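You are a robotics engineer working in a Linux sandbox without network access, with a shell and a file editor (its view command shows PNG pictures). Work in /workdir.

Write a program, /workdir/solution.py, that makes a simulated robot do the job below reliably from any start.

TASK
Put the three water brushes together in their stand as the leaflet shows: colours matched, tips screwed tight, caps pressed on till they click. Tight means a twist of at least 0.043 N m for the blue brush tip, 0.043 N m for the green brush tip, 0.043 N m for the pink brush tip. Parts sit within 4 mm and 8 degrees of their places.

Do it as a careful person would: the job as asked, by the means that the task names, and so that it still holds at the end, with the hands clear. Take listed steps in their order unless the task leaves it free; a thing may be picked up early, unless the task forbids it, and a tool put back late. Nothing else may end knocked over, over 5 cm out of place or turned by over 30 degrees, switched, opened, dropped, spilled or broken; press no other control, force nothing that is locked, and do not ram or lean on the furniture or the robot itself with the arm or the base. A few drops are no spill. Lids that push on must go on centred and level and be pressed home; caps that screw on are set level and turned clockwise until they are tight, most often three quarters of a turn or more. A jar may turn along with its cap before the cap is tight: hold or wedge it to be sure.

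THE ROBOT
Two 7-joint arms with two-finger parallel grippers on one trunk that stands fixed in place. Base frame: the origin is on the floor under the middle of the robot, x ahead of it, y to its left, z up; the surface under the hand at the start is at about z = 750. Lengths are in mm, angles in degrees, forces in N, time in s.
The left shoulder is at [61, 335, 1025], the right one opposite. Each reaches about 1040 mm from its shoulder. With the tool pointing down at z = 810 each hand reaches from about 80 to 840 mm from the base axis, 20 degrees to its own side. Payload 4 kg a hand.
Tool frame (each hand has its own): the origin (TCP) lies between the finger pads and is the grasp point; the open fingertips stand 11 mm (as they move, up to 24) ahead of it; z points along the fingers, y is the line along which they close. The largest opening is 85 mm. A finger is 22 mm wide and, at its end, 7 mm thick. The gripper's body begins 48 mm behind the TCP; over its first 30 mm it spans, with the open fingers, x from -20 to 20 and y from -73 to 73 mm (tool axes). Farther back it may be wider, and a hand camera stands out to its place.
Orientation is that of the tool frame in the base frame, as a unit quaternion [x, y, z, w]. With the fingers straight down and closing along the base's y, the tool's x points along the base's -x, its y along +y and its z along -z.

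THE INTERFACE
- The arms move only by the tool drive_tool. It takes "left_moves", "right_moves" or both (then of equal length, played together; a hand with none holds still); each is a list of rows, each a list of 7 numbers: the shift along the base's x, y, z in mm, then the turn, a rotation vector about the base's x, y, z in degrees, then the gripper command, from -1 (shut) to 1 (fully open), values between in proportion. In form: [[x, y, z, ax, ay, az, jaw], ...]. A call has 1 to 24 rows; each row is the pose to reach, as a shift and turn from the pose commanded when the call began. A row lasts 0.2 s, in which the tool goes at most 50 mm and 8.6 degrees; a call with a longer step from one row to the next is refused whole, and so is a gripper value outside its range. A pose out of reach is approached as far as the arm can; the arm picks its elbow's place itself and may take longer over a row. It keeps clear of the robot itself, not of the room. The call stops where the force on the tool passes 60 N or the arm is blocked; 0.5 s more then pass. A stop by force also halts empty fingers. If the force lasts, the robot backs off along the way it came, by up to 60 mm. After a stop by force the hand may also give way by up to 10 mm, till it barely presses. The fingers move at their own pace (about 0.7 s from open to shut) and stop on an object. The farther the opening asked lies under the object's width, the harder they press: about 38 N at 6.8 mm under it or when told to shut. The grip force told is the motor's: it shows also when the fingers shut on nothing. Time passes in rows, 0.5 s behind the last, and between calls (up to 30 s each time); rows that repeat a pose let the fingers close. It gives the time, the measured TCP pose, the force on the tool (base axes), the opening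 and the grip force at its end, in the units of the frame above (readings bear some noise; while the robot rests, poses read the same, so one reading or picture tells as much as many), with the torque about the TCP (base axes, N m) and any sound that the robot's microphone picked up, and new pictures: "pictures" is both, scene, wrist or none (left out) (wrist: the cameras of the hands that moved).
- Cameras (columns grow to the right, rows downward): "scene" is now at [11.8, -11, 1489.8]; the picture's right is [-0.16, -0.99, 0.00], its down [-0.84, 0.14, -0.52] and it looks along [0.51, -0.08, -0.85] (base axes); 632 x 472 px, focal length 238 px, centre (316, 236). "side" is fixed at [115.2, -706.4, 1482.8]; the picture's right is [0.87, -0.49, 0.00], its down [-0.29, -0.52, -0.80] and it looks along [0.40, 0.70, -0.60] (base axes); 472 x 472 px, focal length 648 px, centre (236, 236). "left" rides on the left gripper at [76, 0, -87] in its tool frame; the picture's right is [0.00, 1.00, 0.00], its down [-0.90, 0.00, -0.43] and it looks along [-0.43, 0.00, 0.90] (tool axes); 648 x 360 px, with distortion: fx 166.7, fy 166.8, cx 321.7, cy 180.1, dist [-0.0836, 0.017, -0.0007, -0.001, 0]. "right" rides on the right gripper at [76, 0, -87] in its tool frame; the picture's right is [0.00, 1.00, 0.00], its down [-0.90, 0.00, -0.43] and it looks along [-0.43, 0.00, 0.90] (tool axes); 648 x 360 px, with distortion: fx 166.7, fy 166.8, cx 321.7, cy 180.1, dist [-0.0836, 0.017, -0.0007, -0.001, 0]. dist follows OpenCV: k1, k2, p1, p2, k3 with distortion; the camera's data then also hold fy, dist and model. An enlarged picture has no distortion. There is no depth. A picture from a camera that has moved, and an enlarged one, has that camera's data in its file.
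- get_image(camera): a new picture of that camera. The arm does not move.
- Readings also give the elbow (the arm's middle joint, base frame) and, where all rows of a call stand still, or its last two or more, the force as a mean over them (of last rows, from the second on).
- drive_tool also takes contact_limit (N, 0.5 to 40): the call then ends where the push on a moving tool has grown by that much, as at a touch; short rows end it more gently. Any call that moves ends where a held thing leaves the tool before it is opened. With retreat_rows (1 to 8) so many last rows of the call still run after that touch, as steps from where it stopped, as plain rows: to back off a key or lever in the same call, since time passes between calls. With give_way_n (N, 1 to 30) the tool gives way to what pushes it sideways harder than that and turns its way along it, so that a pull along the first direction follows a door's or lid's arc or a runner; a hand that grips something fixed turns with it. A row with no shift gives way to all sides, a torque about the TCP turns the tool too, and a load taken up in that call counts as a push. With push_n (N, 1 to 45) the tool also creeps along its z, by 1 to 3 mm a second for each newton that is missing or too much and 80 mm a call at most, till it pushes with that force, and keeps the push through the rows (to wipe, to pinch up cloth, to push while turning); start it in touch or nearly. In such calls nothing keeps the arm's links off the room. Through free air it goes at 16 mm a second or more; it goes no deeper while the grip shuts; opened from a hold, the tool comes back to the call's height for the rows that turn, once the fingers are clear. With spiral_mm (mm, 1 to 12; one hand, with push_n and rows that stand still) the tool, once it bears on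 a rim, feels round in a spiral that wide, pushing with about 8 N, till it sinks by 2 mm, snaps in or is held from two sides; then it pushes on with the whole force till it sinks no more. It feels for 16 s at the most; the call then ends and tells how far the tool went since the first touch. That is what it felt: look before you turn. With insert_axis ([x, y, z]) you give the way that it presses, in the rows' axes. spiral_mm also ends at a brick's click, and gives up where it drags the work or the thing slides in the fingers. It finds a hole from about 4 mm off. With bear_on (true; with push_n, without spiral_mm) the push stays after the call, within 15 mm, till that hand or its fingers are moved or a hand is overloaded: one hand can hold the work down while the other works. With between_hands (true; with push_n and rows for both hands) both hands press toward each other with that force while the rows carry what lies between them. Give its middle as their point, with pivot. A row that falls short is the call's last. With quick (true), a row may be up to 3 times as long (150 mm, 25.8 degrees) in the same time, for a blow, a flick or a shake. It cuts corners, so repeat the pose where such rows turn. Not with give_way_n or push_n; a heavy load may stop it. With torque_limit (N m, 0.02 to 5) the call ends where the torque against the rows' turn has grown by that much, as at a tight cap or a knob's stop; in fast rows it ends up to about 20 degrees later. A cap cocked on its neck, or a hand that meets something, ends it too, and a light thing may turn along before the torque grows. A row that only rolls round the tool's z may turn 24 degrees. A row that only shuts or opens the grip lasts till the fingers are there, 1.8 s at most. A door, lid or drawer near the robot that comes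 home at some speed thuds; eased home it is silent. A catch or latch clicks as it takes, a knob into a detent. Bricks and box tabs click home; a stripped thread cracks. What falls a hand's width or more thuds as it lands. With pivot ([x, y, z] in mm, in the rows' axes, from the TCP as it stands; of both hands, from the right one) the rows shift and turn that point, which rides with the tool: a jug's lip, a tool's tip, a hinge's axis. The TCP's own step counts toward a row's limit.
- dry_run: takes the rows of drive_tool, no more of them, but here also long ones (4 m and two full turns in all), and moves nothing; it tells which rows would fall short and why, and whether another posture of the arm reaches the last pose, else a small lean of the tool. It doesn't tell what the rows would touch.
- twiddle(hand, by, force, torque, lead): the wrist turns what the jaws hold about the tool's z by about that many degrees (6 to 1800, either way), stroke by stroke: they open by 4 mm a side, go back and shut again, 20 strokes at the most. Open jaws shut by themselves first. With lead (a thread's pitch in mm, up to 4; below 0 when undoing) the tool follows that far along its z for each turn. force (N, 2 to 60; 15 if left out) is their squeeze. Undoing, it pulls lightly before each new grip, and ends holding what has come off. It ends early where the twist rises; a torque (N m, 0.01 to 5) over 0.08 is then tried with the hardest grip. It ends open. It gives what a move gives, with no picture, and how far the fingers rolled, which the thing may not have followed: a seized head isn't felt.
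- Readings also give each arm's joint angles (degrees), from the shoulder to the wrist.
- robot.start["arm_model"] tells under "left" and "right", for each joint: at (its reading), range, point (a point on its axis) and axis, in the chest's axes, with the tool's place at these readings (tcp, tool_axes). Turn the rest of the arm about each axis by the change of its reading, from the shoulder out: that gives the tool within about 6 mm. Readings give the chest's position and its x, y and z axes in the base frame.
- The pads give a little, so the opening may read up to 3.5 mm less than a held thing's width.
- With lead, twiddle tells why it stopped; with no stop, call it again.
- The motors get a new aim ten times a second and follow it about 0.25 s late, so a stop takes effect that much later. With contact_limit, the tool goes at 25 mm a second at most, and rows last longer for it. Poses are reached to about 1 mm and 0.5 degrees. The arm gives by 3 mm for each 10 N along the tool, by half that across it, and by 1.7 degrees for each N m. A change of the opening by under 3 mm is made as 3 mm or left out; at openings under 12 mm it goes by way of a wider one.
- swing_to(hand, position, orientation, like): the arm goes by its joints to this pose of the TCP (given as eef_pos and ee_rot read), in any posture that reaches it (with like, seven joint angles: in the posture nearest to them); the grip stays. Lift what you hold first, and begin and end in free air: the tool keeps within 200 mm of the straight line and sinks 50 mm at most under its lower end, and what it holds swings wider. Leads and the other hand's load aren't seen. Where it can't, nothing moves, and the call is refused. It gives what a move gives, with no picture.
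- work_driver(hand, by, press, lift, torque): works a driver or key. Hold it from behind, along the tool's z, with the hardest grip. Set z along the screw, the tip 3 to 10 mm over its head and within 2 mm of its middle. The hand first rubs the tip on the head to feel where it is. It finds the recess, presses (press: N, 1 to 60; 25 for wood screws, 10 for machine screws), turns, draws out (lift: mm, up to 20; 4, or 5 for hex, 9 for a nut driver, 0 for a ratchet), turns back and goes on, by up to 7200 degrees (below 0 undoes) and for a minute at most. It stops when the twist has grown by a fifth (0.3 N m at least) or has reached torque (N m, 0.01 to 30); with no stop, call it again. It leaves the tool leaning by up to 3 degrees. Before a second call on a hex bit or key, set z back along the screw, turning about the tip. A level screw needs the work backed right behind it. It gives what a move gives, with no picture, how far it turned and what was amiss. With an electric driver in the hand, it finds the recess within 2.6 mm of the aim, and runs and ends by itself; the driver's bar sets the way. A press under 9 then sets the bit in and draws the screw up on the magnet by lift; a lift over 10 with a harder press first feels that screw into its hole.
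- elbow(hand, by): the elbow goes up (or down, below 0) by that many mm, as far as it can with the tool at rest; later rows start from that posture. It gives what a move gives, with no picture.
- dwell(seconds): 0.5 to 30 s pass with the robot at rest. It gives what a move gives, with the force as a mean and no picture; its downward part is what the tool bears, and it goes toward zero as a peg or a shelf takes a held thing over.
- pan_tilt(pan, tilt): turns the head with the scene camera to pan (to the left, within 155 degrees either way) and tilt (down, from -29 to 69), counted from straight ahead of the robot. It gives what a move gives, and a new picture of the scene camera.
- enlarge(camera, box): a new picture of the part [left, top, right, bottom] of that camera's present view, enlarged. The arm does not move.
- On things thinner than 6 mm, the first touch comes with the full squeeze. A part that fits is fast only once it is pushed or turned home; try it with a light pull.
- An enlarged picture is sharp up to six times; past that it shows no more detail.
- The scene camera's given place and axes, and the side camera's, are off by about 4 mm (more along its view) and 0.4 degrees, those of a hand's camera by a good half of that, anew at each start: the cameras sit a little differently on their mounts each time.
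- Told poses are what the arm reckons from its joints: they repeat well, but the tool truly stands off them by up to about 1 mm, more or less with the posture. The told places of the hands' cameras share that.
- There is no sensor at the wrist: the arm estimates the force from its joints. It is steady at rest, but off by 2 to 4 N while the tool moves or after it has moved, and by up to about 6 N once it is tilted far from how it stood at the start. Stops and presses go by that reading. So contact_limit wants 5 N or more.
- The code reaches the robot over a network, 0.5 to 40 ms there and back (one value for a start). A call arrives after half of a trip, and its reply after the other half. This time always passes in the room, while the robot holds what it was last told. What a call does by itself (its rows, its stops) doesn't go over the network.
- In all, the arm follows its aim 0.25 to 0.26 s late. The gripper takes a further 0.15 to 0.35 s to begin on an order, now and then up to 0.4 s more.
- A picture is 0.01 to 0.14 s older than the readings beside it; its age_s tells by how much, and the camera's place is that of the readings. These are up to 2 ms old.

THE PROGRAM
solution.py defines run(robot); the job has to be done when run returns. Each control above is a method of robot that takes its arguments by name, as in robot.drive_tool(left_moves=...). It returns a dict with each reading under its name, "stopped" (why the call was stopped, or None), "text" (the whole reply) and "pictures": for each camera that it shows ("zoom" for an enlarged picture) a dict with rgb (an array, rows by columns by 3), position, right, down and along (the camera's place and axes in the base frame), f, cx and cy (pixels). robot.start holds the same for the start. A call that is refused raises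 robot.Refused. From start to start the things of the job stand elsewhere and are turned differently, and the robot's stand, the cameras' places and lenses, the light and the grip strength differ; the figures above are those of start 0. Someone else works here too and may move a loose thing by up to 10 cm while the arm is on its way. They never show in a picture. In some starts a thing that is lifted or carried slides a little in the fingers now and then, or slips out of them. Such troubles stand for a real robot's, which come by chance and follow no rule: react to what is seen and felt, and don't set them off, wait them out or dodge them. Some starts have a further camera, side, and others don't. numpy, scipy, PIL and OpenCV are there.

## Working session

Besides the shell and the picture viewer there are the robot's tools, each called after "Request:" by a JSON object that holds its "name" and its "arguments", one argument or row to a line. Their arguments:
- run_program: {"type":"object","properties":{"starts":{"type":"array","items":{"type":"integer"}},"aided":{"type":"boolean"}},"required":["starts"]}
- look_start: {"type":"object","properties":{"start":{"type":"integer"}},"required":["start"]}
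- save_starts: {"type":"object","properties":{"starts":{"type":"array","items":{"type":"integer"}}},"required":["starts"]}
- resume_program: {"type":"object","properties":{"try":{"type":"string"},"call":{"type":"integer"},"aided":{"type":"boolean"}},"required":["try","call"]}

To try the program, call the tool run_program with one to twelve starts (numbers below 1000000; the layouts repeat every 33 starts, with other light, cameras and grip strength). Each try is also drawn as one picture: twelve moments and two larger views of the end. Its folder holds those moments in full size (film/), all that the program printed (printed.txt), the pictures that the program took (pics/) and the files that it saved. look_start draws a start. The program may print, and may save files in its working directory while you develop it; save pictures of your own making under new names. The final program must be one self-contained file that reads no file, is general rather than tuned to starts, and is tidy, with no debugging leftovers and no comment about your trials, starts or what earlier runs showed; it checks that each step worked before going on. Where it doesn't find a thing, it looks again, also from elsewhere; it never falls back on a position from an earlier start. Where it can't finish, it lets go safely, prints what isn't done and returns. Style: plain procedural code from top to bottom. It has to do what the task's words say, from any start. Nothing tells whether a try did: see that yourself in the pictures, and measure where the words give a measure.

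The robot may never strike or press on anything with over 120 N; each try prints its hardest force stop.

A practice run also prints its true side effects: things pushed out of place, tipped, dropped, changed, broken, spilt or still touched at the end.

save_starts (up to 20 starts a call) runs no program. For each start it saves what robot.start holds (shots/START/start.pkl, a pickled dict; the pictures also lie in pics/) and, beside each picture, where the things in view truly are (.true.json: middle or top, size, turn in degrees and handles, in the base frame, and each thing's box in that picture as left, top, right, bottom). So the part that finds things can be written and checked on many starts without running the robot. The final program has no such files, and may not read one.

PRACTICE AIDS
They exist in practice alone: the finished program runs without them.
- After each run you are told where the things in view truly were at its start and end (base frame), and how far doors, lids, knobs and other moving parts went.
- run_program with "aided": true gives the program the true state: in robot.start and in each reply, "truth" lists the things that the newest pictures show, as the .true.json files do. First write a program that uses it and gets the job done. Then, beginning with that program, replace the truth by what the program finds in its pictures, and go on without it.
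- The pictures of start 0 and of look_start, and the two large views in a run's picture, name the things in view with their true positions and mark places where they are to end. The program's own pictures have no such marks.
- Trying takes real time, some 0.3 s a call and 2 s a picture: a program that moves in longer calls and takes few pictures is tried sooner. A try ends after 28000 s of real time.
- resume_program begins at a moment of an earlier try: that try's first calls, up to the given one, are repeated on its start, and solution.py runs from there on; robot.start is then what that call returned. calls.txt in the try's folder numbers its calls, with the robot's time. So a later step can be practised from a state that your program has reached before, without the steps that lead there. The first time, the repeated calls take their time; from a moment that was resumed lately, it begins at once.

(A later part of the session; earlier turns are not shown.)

```bash
cd /workdir && ls && tail -30 runs/049_start242/log.txt 2>/dev/null; tail -20 runs/049_start242/printed.txt
```

```text
__pycache__
dev
lay.py
pics
runs
shots
solution.py
start0
         ~~~~^^^^^^^^^^^^
  File "solution.py", line 2285, in run
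    attempt(job, "The %s of the %s brush" % step, do_step, *step, tries[step] > 0)
    ~~~~~~~^^^^^^^^^^^^^^^^^^^^^^^^^^^^^^^^^^^^^^^^^^^^^^^^^^^^^^^^^^^^^^^^^^^^^^^
  File "solution.py", line 2203, in attempt
    step(job, *arguments)
    ~~~~^^^^^^^^^^^^^^^^^
  File "solution.py", line 2322, in g
    try: r=f(*a,**k)
           ~^^^^^^^^
  File "solution.py", line 2250, in do_step
    hand = fetch(job, kind, brush)
  File "solution.py", line 2239, in fetch
    return take(job, part, plan, picture)
  File "solution.py", line 2322, in g
    try: r=f(*a,**k)
           ~^^^^^^^^
  File "solution.py", line 1762, in take
    grip = revised_grip(second_look(job, part, plan, picture), part, plan)
                        ~~~~~~~~~~~^^^^^^^^^^^^^^^^^^^^^^^^^^
  File "solution.py", line 1753, in second_look
    local = fit_around(job, part, trusted([picture], 1.0) + pictures)
  File "solution.py", line 2327, in g
    after(r,*a,**k); return r
    ~~~~~^^^^^^^^^^
  File "solution.py", line 2338, in <lambda>
    wrap('fit_around',lambda r,job,p,pics: len(pics)>1 and L(' second look',name_of(p),'%.2f'%p['match'],err(p),G['shifts'][viewpoint(pics[0])]))
                                                                                                                ~~~~~~~~~~~^^^^^^^^^^^^^^^^^^^^
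KeyError: ('left', 424.8)

           ~^^^^^^^^
  File "solution.py", line 2250, in do_step
    hand = fetch(job, kind, brush)
  File "solution.py", line 2239, in fetch
    return take(job, part, plan, picture)
  File "solution.py", line 2322, in g
    try: r=f(*a,**k)
           ~^^^^^^^^
  File "solution.py", line 1762, in take
    grip = revised_grip(second_look(job, part, plan, picture), part, plan)
                        ~~~~~~~~~~~^^^^^^^^^^^^^^^^^^^^^^^^^^
  File "solution.py", line 1753, in second_look
    local = fit_around(job, part, trusted([picture], 1.0) + pictures)
  File "solution.py", line 2327, in g
    after(r,*a,**k); return r
    ~~~~~^^^^^^^^^^
  File "solution.py", line 2338, in <lambda>
    wrap('fit_around',lambda r,job,p,pics: len(pics)>1 and L(' second look',name_of(p),'%.2f'%p['match'],err(p),G['shifts'][viewpoint(pics[0])]))
                                                                                                                ~~~~~~~~~~~^^^^^^^^^^^^^^^^^^^^
KeyError: ('left', 424.8)
```

```bash
cd /workdir && cat dev/build.sh && wc -l dev/src/*.py && cat dev/log.py
```

```text
#!/bin/bash
# build.sh [extra files]: concatenates dev/src/*.py (+ extra) into solution.py
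cd /workdir; cat dev/src/*.py "$@" > solution.py; python3 -m py_compile solution.py
   117 dev/src/10_head.py
   160 dev/src/15_things.py
   171 dev/src/20_arms.py
   189 dev/src/30_move.py
   333 dev/src/40_see.py
   202 dev/src/50_find.py
   241 dev/src/60_survey.py
   312 dev/src/70_plan.py
   437 dev/src/80_work.py
   128 dev/src/90_main.py
  2290 total


# ======== dev logging (not part of the final program)
import sys, time, pickle, traceback, builtins
np.set_printoptions(precision=1, suppress=True, linewidth=200)
LOG=open('log.txt','w',buffering=1); G={'calls':0,'truth':{}}
def L(*a): LOG.write('%6.1f c%-4d '%(G['job']['now']['time_s'] if 'job' in G else 0,G['calls'])+' '.join(str(x) for x in a)+'\n')
def print(*a): builtins.print(*a); L('PRINT',*a)
def err(part):
    c=[t for t in G.get('newest',[]) if part['kind'] in t['name'] and (part['colour'] or '') in t['name']]
    if not c: return ''
    m=part['p']-18*UP if part['kind']=='stand' else middle(part)
    t=min(c,key=lambda t:norm(m-t['centre']))
    return 'err%s tilt %.0f/%s'%(m-t['centre'],angle_between(part['R'][:,2],UP),t['tilt'])
class Spy:
    def __init__(s,r): s.r=r; s.start=r.start; s.Refused=r.Refused
    def __getattr__(s,n):
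        f=getattr(s.r,n)
        def g(**k):
            G['calls']+=1
            try: r=f(**k)
            except s.r.Refused as e: G['calls']-=1; L('REFUSED',n,str(e)[:200],joints(G['job'],k['hand']) if 'hand' in k else '',np.array(k.get('like',0))); raise
            if r.get('truth'): G['newest']=r['truth']
            if n=='twiddle': L('twiddle',r.get('fingers rolled'),r.get('strokes'),r['stopped'],r[k['hand']+'_eef_pos'],r[k['hand']+'_width'])
            elif r.get('stopped') or r.get('heard') or 'push_n' in k:
                h=k.get('hand') or ('left' if 'left_moves' in k else 'right'); L('  ',n,k.get('push_n',''),(r.get('stopped') or '').replace('the force on the tool changed by as much as was asked; the commanded pose now lies on the row\'s line, as far along as the tool got','touch'),r.get('heard') or '',r[h+'_eef_pos'],r[h+'_force'],r[h+'_width'])
            return r
        return g
def wrap(name,after):
    f=globals()[name]
    def g(*a,**k):
        try: r=f(*a,**k)
        except Setback as e:
            if not getattr(e,'seen',0):
                e.seen=1; L(name,'SETBACK',e); dump('fail',a[0]|{'failed':[x for x in a if isinstance(x,dict) and 'kind' in x]},pictures=G['pics'])
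            raise
        after(r,*a,**k); return r
    globals()[name]=g
def _begin(r,*a): G['job']=r
wrap('begin',_begin)
def dump(tag,job,**k):
    slim=lambda v: [p|{'rgb':np.clip(p['rgb'],0,255).astype('u1')} for p in v]
    pickle.dump(({a:b for a,b in job.items() if a not in ('robot','faults')},{a:slim(b) for a,b in k.items()},G.get('newest')),open('%04d_%s.pkl'%(G['calls'],tag),'wb'))
wrap('first_survey',lambda r,job: (L('survey missing',missing(job),'board z %.1f'%job['board']['p'][2],err(job['stand'])),dump('survey',job)))
wrap('survey',lambda r,job,k,b: L('re-survey missing',missing(job)))
wrap('examine',lambda r,job,p: (L('examine',name_of(p),'%.2f'%p['match'],err(p)),dump('examine',job,pictures=[r])))
wrap('plan_pick',lambda pl,job,p,*a,**k: L('plan',name_of(p),'NONE' if pl is None else '%s t%d r%d f%d s%d b%.1f o%d %d'%(pl['hand'],pl['tilt'],pl['roll'],pl['flip'],pl['spot'],pl['bite'],pl['opening']-WIDTHS[p['kind']],pl['total'])))
wrap('fit_around',lambda r,job,p,pics: len(pics)>1 and L(' second look',name_of(p),'%.2f'%p['match'],err(p),G['shifts'][viewpoint(pics[0])]))
wrap('take',lambda h,job,p,*a: L('taken',name_of(p),'w',job['now'][h+'_width'],'f',job['now'][h+'_grip_force'],p['grip_p'],p['grip_R'][:,2]*10))
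_fit=fit
def fit(job,groups,*a,**k):
    r=_fit(job,groups,*a,**k); G['found']=r['found']; G['shifts']=r['shifts']; G['groups']=groups; return r
G['pics']=[]
wrap('holds',lambda r,job,h,k: r or L(' not held: width',job['now'][h+'_width'],job['now'][h+'_force'],job['now'][h+'_eef_pos'],job['aim'][h][0]))
wrap('as_picture',lambda r,*a: G.update(pics=G['pics'][-5:]+[r]))
wrap('revised_grip',lambda pl,job,p,plan: pl and L(' revised t%d r%d f%d s%d b%.1f o%d'%(pl['tilt'],pl['roll'],pl['flip'],pl['spot'],pl['bite'],pl['opening']-WIDTHS[p['kind']])))
def _watch(_,job,h,b,r,earlier=(),**k):
    p=job['held'][h]; t=G['groups'][-1]['things'][0]
    L(' watch m %.2f %.2f'%(p['match'],t['match']),'off',p['p']-seat(job,p['kind'],b)[0],'grip',p['grip_p'],p['grip_R'][:,2]*10,err(p),'| tgt',err(t),'scene',G['shifts'][viewpoint(r[1])],[sum(len(s['weights']) for s in G['found'] if s['picture'] is q and s['thing'] is o) for q in r for o in (p,t)])
    dump('watch',job,pictures=r,earlier=earlier)
wrap('measure',_watch)
def _ss(r,job,pics):
    if not r: L(' stand stays',r,err(job['stand'])); dump('stand',job,pictures=pics)
wrap('stand_stays',_ss)
wrap('find_stand',lambda r,job,pics: L(' find stand',r,job['stand'] and ('%.2f'%job['stand']['match'],err(job['stand']))))
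wrap('set_on',lambda r,job,h,b: L('set on',b))
wrap('lay_aside',lambda r,job,h: L('laid aside'))
wrap('check_brush',lambda r,job,h,b,*a: L(' check',b,['%.2f'%p['match'] for p in in_stand(job,b)],err(in_stand(job,b)[-1])))
wrap('do_step',lambda r,job,k,b,a: L('DONE',k,b))
wrap('plan_shove',lambda pl,job,p: L('plan shove',name_of(p),middle(p),pl and (pl['hand'],'roll' if pl['rolls'] else 'push',pl['shift'],10*pl['R'][:,2],10*pl['out'],int(pl['cost']))))
wrap('search_around',lambda r,job,p,h: L('searched',p,h,'missing',missing(job)))
wrap('look_on_brush',lambda r,job,k,b: L('look on brush',k,b,placed(job,k,b) is not None))
wrap('thread_left',lambda r,job,h,b: L('thread left',b,r))
wrap('bring_witness',lambda r,job,h: L(' witness',r,camera_now(job,OTHER[h])[0]-job['held'][h]['p']))
_recover=recover
def recover(job):
    e=sys.exc_info()[1]
    if not isinstance(e,Setback): L('EXC',traceback.format_exc()); builtins.print('EXC',traceback.format_exc()[-600:])
    _recover(job)
_run=run
def run(robot):
    t0=time.process_time()
    try: _run(Spy(robot))
    except Exception: L(traceback.format_exc()); raise
    builtins.print('robot time %.0f, cpu %.0f, calls %d'%(G['job']['now']['time_s'],time.process_time()-t0,G['calls']))
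```

```bash
cd /workdir && grep -v "^  " runs/049_start242/log.txt | cut -c1-220 | tail -60 | head -45; cat dev/src/10_head.py dev/src/15_things.py
```

```text
 109.9 c68    second look green barrel 0.86 err[-1.   0.4 -0.7] tilt 91/90 [ 1.  -0.2 -0.7]
 109.9 c68    revised t20 r0 f1 s60 b5.0 o13
 118.9 c74   taken green barrel w 15.9 f 18.8 [-52.7  -0.   42.3] [ 9.4 -0.  -3.4]
 132.5 c81    watch m 0.73 0.87 off [ 10.9 -63.7  65.2] grip [-52.7   0.6  41.9] [ 9.4 -0.  -3.5] err[ 0.9 -0.8 -1.4] tilt 0/1 | tgt err[-0.8 -0.9 -1.1] tilt 0/0 scene [-0.7 -0.5  0. ] [106, 101, 78, 165]
 136.5 c85    watch m 0.76 0.86 off [ 0.3 -0.1 36.9] grip [-52.7   1.   41.3] [ 9.4 -0.1 -3.4] err[ 0.3 -1.2 -0.7] tilt 0/1 | tgt err[-0.9 -1.1 -1.2] tilt 0/0 scene [-1.5 -0.8  0.9] [104, 110, 58, 84]
 140.9 c89    watch m 0.71 0.84 off [0.6 0.9 0.7] grip [-52.5   1.2  41.9] [ 9.4 -0.  -3.5] err[ 0.5 -0.5 -0.7] tilt 1/1 | tgt err[-0.6 -1.  -0.9] tilt 0/0 scene [-1.1 -0.7  0.9] [83, 201, 56, 99]
 144.8 c91   set on green
 144.8 c93    check green ['0.81'] err[ 0.9 -1.2 -1.2] tilt 0/0
 144.8 c93   DONE barrel green
 152.3 c98   examine blue barrel 0.85 err[-1.4 -1.1 -0.3] tilt 91/90
 152.3 c98   plan blue barrel right t30 r0 f1 s60 b5.0 o13 140
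 157.2 c102   second look blue barrel 0.87 err[-1.9 -0.2 -0. ] tilt 91/90 [-0.5  0.9  0.6]
 157.2 c102   revised t30 r0 f1 s60 b5.0 o13
 165.7 c108  taken blue barrel w 15.9 f 18.4 [-46.  -0.  52.] [ 8.7  0.  -5. ]
 174.7 c115   watch m 0.76 0.86 off [ 11.  -63.2 129.6] grip [-45.9   1.   52.2] [ 8.7 -0.  -5. ] err[ 0.7 -0.5 -1. ] tilt 0/1 | tgt err[-1.1 -1.8 -1.1] tilt 0/0 scene [-0.5 -1.3 -0.7] [103, 60, 58, 122]
 181.4 c119   watch m 0.70 0.83 off [-1.4 -0.6 36.4] grip [-46.1   0.9  51.7] [ 8.7 -0.  -5. ] err[ 0.6 -0.6 -0.9] tilt 0/1 | tgt err[-0.6 -1.6 -0.8] tilt 0/0 scene [-0.4 -1.  -0. ] [104, 154, 57, 39]
 186.1 c123   watch m 0.74 0.63 off [1.6 0.8 0.1] grip [-45.6   1.2  52. ] [ 8.6 -0.  -5.1] err[ 0.  -0.8 -0.5] tilt 1/1 | tgt err[-0.9 -1.7 -0.1] tilt 0/0 scene [-1.1 -1.2  1.2] [86, 204, 55, 104]
 190.6 c125  set on blue
 190.6 c127   check blue ['0.86'] err[-1.  -1.8 -0.5] tilt 0/0
 190.6 c127  DONE barrel blue
 195.1 c130  examine pink barrel 0.80 err[-0.5 -1.6 -1.5] tilt 90/90
 195.1 c130  plan pink barrel right t40 r0 f1 s60 b4.5 o13 120
 200.7 c134   second look pink barrel 0.82 err[-0.9 -0.6  0. ] tilt 90/90 [-0.3  1.   0.6]
 200.7 c134   revised t40 r0 f1 s60 b5.0 o13
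 209.3 c140  taken pink barrel w 15.9 f 18.8 [-38.4   0.   59.5] [ 7.7 -0.  -6.4]
 219.6 c147   watch m 0.71 0.79 off [ 10.  -65.3 129. ] grip [-39.5   0.5  58.4] [ 7.7  0.  -6.3] err[-0.3  0.3 -0.6] tilt 1/0 | tgt err[-1.8 -0.7 -0.2] tilt 0/0 scene [-2.1 -0.2  0.9] [109, 144, 69, 117]
 233.2 c151   witness True [  0.7 180.4 214.8]
 233.2 c154   watch m 0.77 0.74 off [-0.5  0.8 37.7] grip [-38.9   0.3  57.8] [ 7.7  0.  -6.4] err[-0.3 -0.7  0.4] tilt 0/0 | tgt err[-1.5 -0.8  0.2] tilt 0/0 scene [-1.  -0.2  0.7] [111, 182, 0, 75, 138, 114]
 239.1 c159   watch m 0.73 0.71 off [1.5 1.3 0.5] grip [-38.6   0.5  58.7] [ 7.6  0.  -6.4] err[ 0.4 -0.4  0.1] tilt 1/1 | tgt err[-1.6 -0.7  0.1] tilt 0/0 scene [-1.4 -0.1  1. ] [94, 203, 0, 97, 102, 116]
 249.8 c163  set on pink
 249.8 c165   check pink ['0.84'] err[-1.  -0.8 -0.2] tilt 0/0
 249.8 c165  DONE barrel pink
 252.2 c168  examine blue tip 0.87 err[-0.5 -0.6 -0.7] tilt 90/91
 252.2 c168  plan blue tip right t40 r0 f1 s9 b4.0 o13 113
 263.7 c174   second look blue tip 0.88 err[-1.2  0.1 -0.3] tilt 92/91 [-0.7  0.7  0.6]
 263.7 c174   revised t40 r0 f1 s9 b5.0 o13
 272.4 c180  taken blue tip w 12.8 f 17.9 [ 0.1  0.  26.2] [ 7.7 -0.  -6.4]
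 283.6 c187   watch m 0.63 0.83 off [ 51.3 -36.9  34.3] grip [-0.2  0.1 26.2] [ 7.6 -0.3 -6.5] err[-0.4  0.2  0.1] tilt 2/2 | tgt err[-1.4 -0.9 -0.3] tilt 0/0 scene [-0.7 -0.4 -0.5] [84, 117, 34, 76]
 288.5 c191   watch m 0.62 0.84 off [ 0.5 -0.1 11. ] grip [-0.2  0.1 25.9] [ 7.6 -0.3 -6.5] err[-0.6 -0.2 -0.1] tilt 0/1 | tgt err[-1.1 -1.2 -0.1] tilt 0/0 scene [-0.5 -0.6 -0.3] [80, 46, 29, 65]
 289.8 c193     drive_tool  stopped in row 8 (right hand): touch  [660.2, 79.9, 880.2] [-1.8, -0.5, 2.4] 12.8
 292.2 c195   watch m 0.64 0.83 off [0.4 0.2 0.1] grip [ 0.   0.  25.7] [ 7.6 -0.2 -6.5] err[-0.4 -0.6  0. ] tilt 0/0 | tgt err[-1. -1. -0.] tilt 0/0 scene [-0.4 -0.5 -0.2] [81, 30, 28, 48]
 294.6 c197  set on blue
 304.6 c206   check blue ['0.78', '0.72'] err[-0.3  0.7 -0.4] tilt 0/0
 310.0 c209  twiddle 930.0 6 None [661.6, 101.4, 886.5] 19.6
 381.6 c210  twiddle 159.0 3 the twist at the wrist rose to the torque asked for [661.3, 101.4, 886.4] 19.6
"""Puts three water brushes together in their stand: barrels, then tips, then caps.

Lengths are in mm, angles in degrees, places in the base frame unless a name says otherwise.
A part's own frame has its origin in its lower end and its z toward its upper end.
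"""
import collections
import contextlib
import functools
import itertools

import cv2
import numpy as np
from scipy.spatial import ConvexHull
from scipy.spatial.transform import Rotation

HANDS = ("left", "right")
OTHER = {"left": "right", "right": "left"}
SIDE = {"left": 1, "right": -1}
KINDS = ("barrel", "tip", "cap")
COLOURS = ("blue", "green", "pink")
EX, EY, UP = np.eye(3)

# The gripper.
FULL_OPENING = 85.2
FINGER_END = 24.4
HAND_CAMERA = np.array([76.0, 0.0, -87.0])


class Setback(Exception):
    """A step did not work; the message says what was seen or felt."""


# ---------------------------------------------------------------- geometry

def unit(v):
    v = np.asarray(v, float)
    return v / np.linalg.norm(v, axis=-1, keepdims=True)


def norm(v):
    return np.linalg.norm(v, axis=-1)


def heading(degrees):
    a = np.radians(degrees)
    return np.stack([np.cos(a), np.sin(a), 0.0 * a], -1)


def bearing(v):
    return np.degrees(np.arctan2(v[..., 1], v[..., 0]))


def combinations(*choices):
    """One array for each list of choices; together they hold every combination."""
    return np.array(list(itertools.product(*choices)), float).T


def angle_between(a, b):
    return np.degrees(np.arccos(np.clip(np.sum(unit(a) * unit(b), -1), -1, 1)))


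def turn(axis, degrees):
    """Rotation matrices about one axis."""
    x, y, z = unit(axis)
    k = np.array([[0, -z, y], [z, 0, -x], [-y, x, 0]])
    a = np.radians(np.asarray(degrees, float))[..., None, None]
    return np.eye(3) + np.sin(a) * k + (1 - np.cos(a)) * (k @ k)


def rotvec(R):
    return Rotation.from_matrix(R).as_rotvec(degrees=True)


def from_rotvec(v):
    return Rotation.from_rotvec(v, degrees=True).as_matrix()


def frame(z, x):
    """Axes with the given z, and x as near to the given one as can be."""
    z = unit(z)
    x = unit(x - z * np.sum(x * z, -1, keepdims=True))
    return np.stack([x, np.cross(z, x), z], -1)


def upright(axis):
    """The least rotation that makes this axis point up."""
    k = np.cross(axis, UP)
    return turn(k, angle_between(axis, UP)) if norm(k) > 1e-9 else np.eye(3)


def box(p, R, half):
    return {"p": np.asarray(p, float), "R": R, "half": np.asarray(half, float)}


def rod(p, R, radius, low, high):
    """A cylinder round the z of frame (p, R), from height low to height high."""
    return box(p + R[:, 2] * (low + high) / 2, R, [radius, (high - low) / 2])


def distance(points, solid):
    """Signed distance of points from a box or a rod."""
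    d = np.abs((points - solid["p"]) @ solid["R"])
    if len(solid["half"]) == 2:
        d = np.stack([np.hypot(d[..., 0], d[..., 1]), d[..., 2]], -1)
    d = d - solid["half"]
    return norm(np.maximum(d, 0)) + np.minimum(d.max(-1), 0)


def clearance(centres, radii, solids):
    """Least gap between each set of balls and the solids; gaps over 80 mm count as 80."""
    gap = np.full(centres.shape[:-2], 80.0)
    if centres.size:
        low, high = centres.reshape(-1, 3).min(0), centres.reshape(-1, 3).max(0)
        for solid in solids:
            if norm(np.clip(solid["p"], low, high) - solid["p"]) < norm(solid["half"]) + np.max(radii) + 80:
                gap = np.minimum(gap, (distance(centres, solid) - radii).min(-1))
    return gap


# ---------------------------------------------------------------- the things of the set
# The board's frame lies in the middle of its front edge, with x toward the leaflet.
# The stand's frame lies in its middle socket's mouth, with x away from the dots and y toward blue.
# SEATS are the heights over a barrel's lower end at which parts rest before they are screwed or pressed.

BOARD_WIDTH, BOARD_DEPTH, BOARD_THICKNESS = 460.0, 520.0, 12.0
TABLE_HEIGHT, TABLE_RIM = 750.0, 30.0
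PEGS = [(x, y, radius) for x in (75.0, 145.0, 215.0) for y, radius in ((200.0, 3.5), (-200.0, 6.5))]
PEG_HEIGHT = 12.0
LEAFLET_FOOT, LEAFLET_WIDTH, LEAFLET_LENGTH, LEAFLET_LEAN = 320.0, 420.0, 324.0, 35.0
STAND_HALF = np.array([36.0, 105.0, 18.0])
SOCKETS = {"blue": 65 * EY, "green": 0 * EY, "pink": -65 * EY}
DOT_OFFSET, SOCKET_DEPTH = -23 * EX, 30.0
LENGTHS = {"barrel": 99.0, "cap": 61.0, "blue": 39.0, "green": 43.0, "pink": 46.0}
SEATS = {"barrel": 0.0, "tip": 95.0, "cap": 87.0}
THREAD_TRAVEL = 3.0
TUFTS = {"blue": 1.6, "green": 2.3, "pink": 2.9}
BODY_MIDDLES = {"barrel": 42.0, "tip": 12.5, "cap": 30.5}
WIDTHS = {"barrel": 16.0, "tip": 13.0, "cap": 18.8}


def length(part):
    return LENGTHS[part["colour"] if part["kind"] == "tip" else part["kind"]]


def middle(part):
    return part["p"] + part["R"][:, 2] * length(part) / 2


def piece(points, paint):
    """A convex piece of a thing; the paint says how its outline is told from what lies behind."""
    hull = ConvexHull(points)
    centre = points.mean(0)
    return {"points": points[hull.vertices], "planes": np.unique(hull.equations.round(5), axis=0), "paint": paint,
            "centre": centre, "reach": norm(points - centre).max()}


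def lathe(profile, paint, at=(0, 0, 0)):
    """A round piece from (height, radius) pairs."""
    ring = heading(np.arange(0, 360, 12))
    return piece(np.concatenate([radius * ring + height * UP for height, radius in profile]) + at, paint)


def corners(low, high):
    return np.array([[x, y, z] for x in (low[0], high[0]) for y in (low[1], high[1]) for z in (low[2], high[2])], float)


def block(low, high, paint, rounding=0.0):
    ball = unit([[x, y, z] for x in range(-2, 3) for y in range(-2, 3) for z in range(-2, 3) if 2 in np.abs([x, y, z])])
    inner = corners(np.add(low, rounding), np.subtract(high, rounding))
    return piece((inner[:, None] + rounding * ball).reshape(-1, 3), paint)


@functools.cache
def shape(kind, colour):
    """The pieces of a thing, in its own frame."""
    if kind == "barrel":
        return [block([-8, -8, 0], [8, 8, 84], colour, 2.5), lathe([(84, 6.7), (90.4, 6.7), (91.2, 6.0)], "white"),
                lathe([(91.2, 3.85), (96.7, 3.85), (99.2, 2.8)], "white")]
    if kind == "tip":
        end, tuft = LENGTHS[colour], TUFTS[colour]
        return [lathe([(0, 6.5), (16, 6.5), (28, tuft + 0.7)], colour),
                lathe([(28, 0.9 * tuft), (28 + 0.25 * (end - 28), tuft), (end - 0.5, 0.25)], "white")]
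    if kind == "cap":
        return [lathe([(0, 9.4), (5, 9.4)], "white"), lathe([(5, 9.0), (55, 9.0)], "clear"),
                lathe([(55, 9.0), (58.5, 9.0), (61, 7.0)], "white")]
    if kind == "stand":
        dots = [lathe([(0, 8), (0.1, 8)], name, SOCKETS[name] + DOT_OFFSET) for name in COLOURS]
        return dots + [block(STAND_HALF * [-1, -1, -2], STAND_HALF * [1, 1, 0], "brown")]
    if kind == "board":
        sheet = corners([0, -LEAFLET_WIDTH / 2, 0], [4, LEAFLET_WIDTH / 2, LEAFLET_LENGTH]) @ turn(EY, LEAFLET_LEAN).T
        pegs = [lathe([(0, radius), (PEG_HEIGHT, radius)], "brown", (x, y, 0)) for x, y, radius in PEGS]
        return [block([0, -BOARD_WIDTH / 2, -BOARD_THICKNESS], [BOARD_DEPTH, BOARD_WIDTH / 2, 0], "wood"),
                piece(sheet + LEAFLET_FOOT * EX, None)] + pegs
    y, end = FULL_OPENING / 2 + 0.3, finger_end(FULL_OPENING)
    arc = np.radians(np.arange(0, 91, 15))
    rim = np.c_[6 + 5 * np.cos(arc), 0 * arc, end - 5 + 5 * np.sin(arc)]
    pad = np.concatenate([rim, rim * [-1, 1, 1], [[11, 0, end - 37.5], [-11, 0, end - 37.5]]])
    pad = np.concatenate([pad + y * EY, pad + (y + 1.5) * EY])
    return [piece(pad, "dark"), piece(pad * [1, -1, 1], "dark")]


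def thing(kind, p, R, colour=None, state="loose", brush=None):
    """A part's state is loose, held, set (on a brush, named by its colour) or done."""
    return {"kind": kind, "colour": colour, "p": np.asarray(p, float), "R": R, "state": state, "brush": brush}


def in_stand(job, brush=None):
    return [part for part in job["parts"] if part["brush"] and brush in (None, part["brush"])]


def placed(job, kind, brush):
    return next((part for part in in_stand(job, brush) if part["kind"] == kind), None)


def loose(job):
    return [part for part in job["parts"] if part["state"] == "loose"]


def all_but(job, parts):
    return [part for part in job["parts"] if not any(part is other for other in parts)]


def upper_end(part):
    return part["p"] + part["R"][:, 2] * length(part)


def axis_points(part, count=8):
    return part["p"] + np.linspace(0, length(part), count)[:, None] * part["R"][:, 2]


def name_of(part):
    return " ".join(word for word in (part["colour"], part["kind"]) if word)


def part_solids(part):
    p, R = part["p"], part["R"]
    if part["kind"] == "barrel":
        return [box(p + 42 * R[:, 2], R, [8, 8, 42]), rod(p, R, 7, 84, 91), rod(p, R, 4, 91, 99)]
    if part["kind"] == "tip":
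        return [rod(p, R, 6.5, 0, 19), rod(p, R, 5, 19, 28), rod(p, R, 2.5, 28, length(part))]
    return [rod(p, R, 9.3, 0, length(part))]


def leaflet_solid(job):
    """The leaflet and the easel behind it."""
    board = job["board"]
    R = board["R"] @ turn(EY, LEAFLET_LEAN)
    half = np.array([75, LEAFLET_WIDTH / 2 + 3, LEAFLET_LENGTH / 2 + 3])
    return box(board["p"] + LEAFLET_FOOT * board["R"][:, 0] + R @ [half[0] - 4, 0, half[2]], R, half)


def floor_solids(job):
    """The table and the board, on which things lie."""
    solids = [box([0, 0, job["table_z"] - 500], np.eye(3), [3000, 3000, 500])]
    board = job["board"]
    if board is not None:
        half = np.array([BOARD_DEPTH, BOARD_WIDTH, BOARD_THICKNESS]) / 2
        solids.append(box(board["p"] + board["R"] @ (half * [1, 0, -1]), board["R"], half))
    return solids


def standing_solids(job, without=None):
    """All that stands or lies on the table and the board, but for what is held and the part named."""
    board, stand, solids = job["board"], job["stand"], []
    if board is not None:
        solids += [rod(board["p"] + board["R"] @ [x, y, 0], board["R"], radius, 0, PEG_HEIGHT) for x, y, radius in PEGS]
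        solids.append(leaflet_solid(job))
    if stand is not None:
        solids.append(box(stand["p"] - STAND_HALF[2] * UP, stand["R"], STAND_HALF))
    for part in job["parts"]:
        if part is not without and part["state"] != "held":
            solids += part_solids(part)
    return solids


def room_solids(job, without=None):
    return floor_solids(job) + standing_solids(job, without)
```

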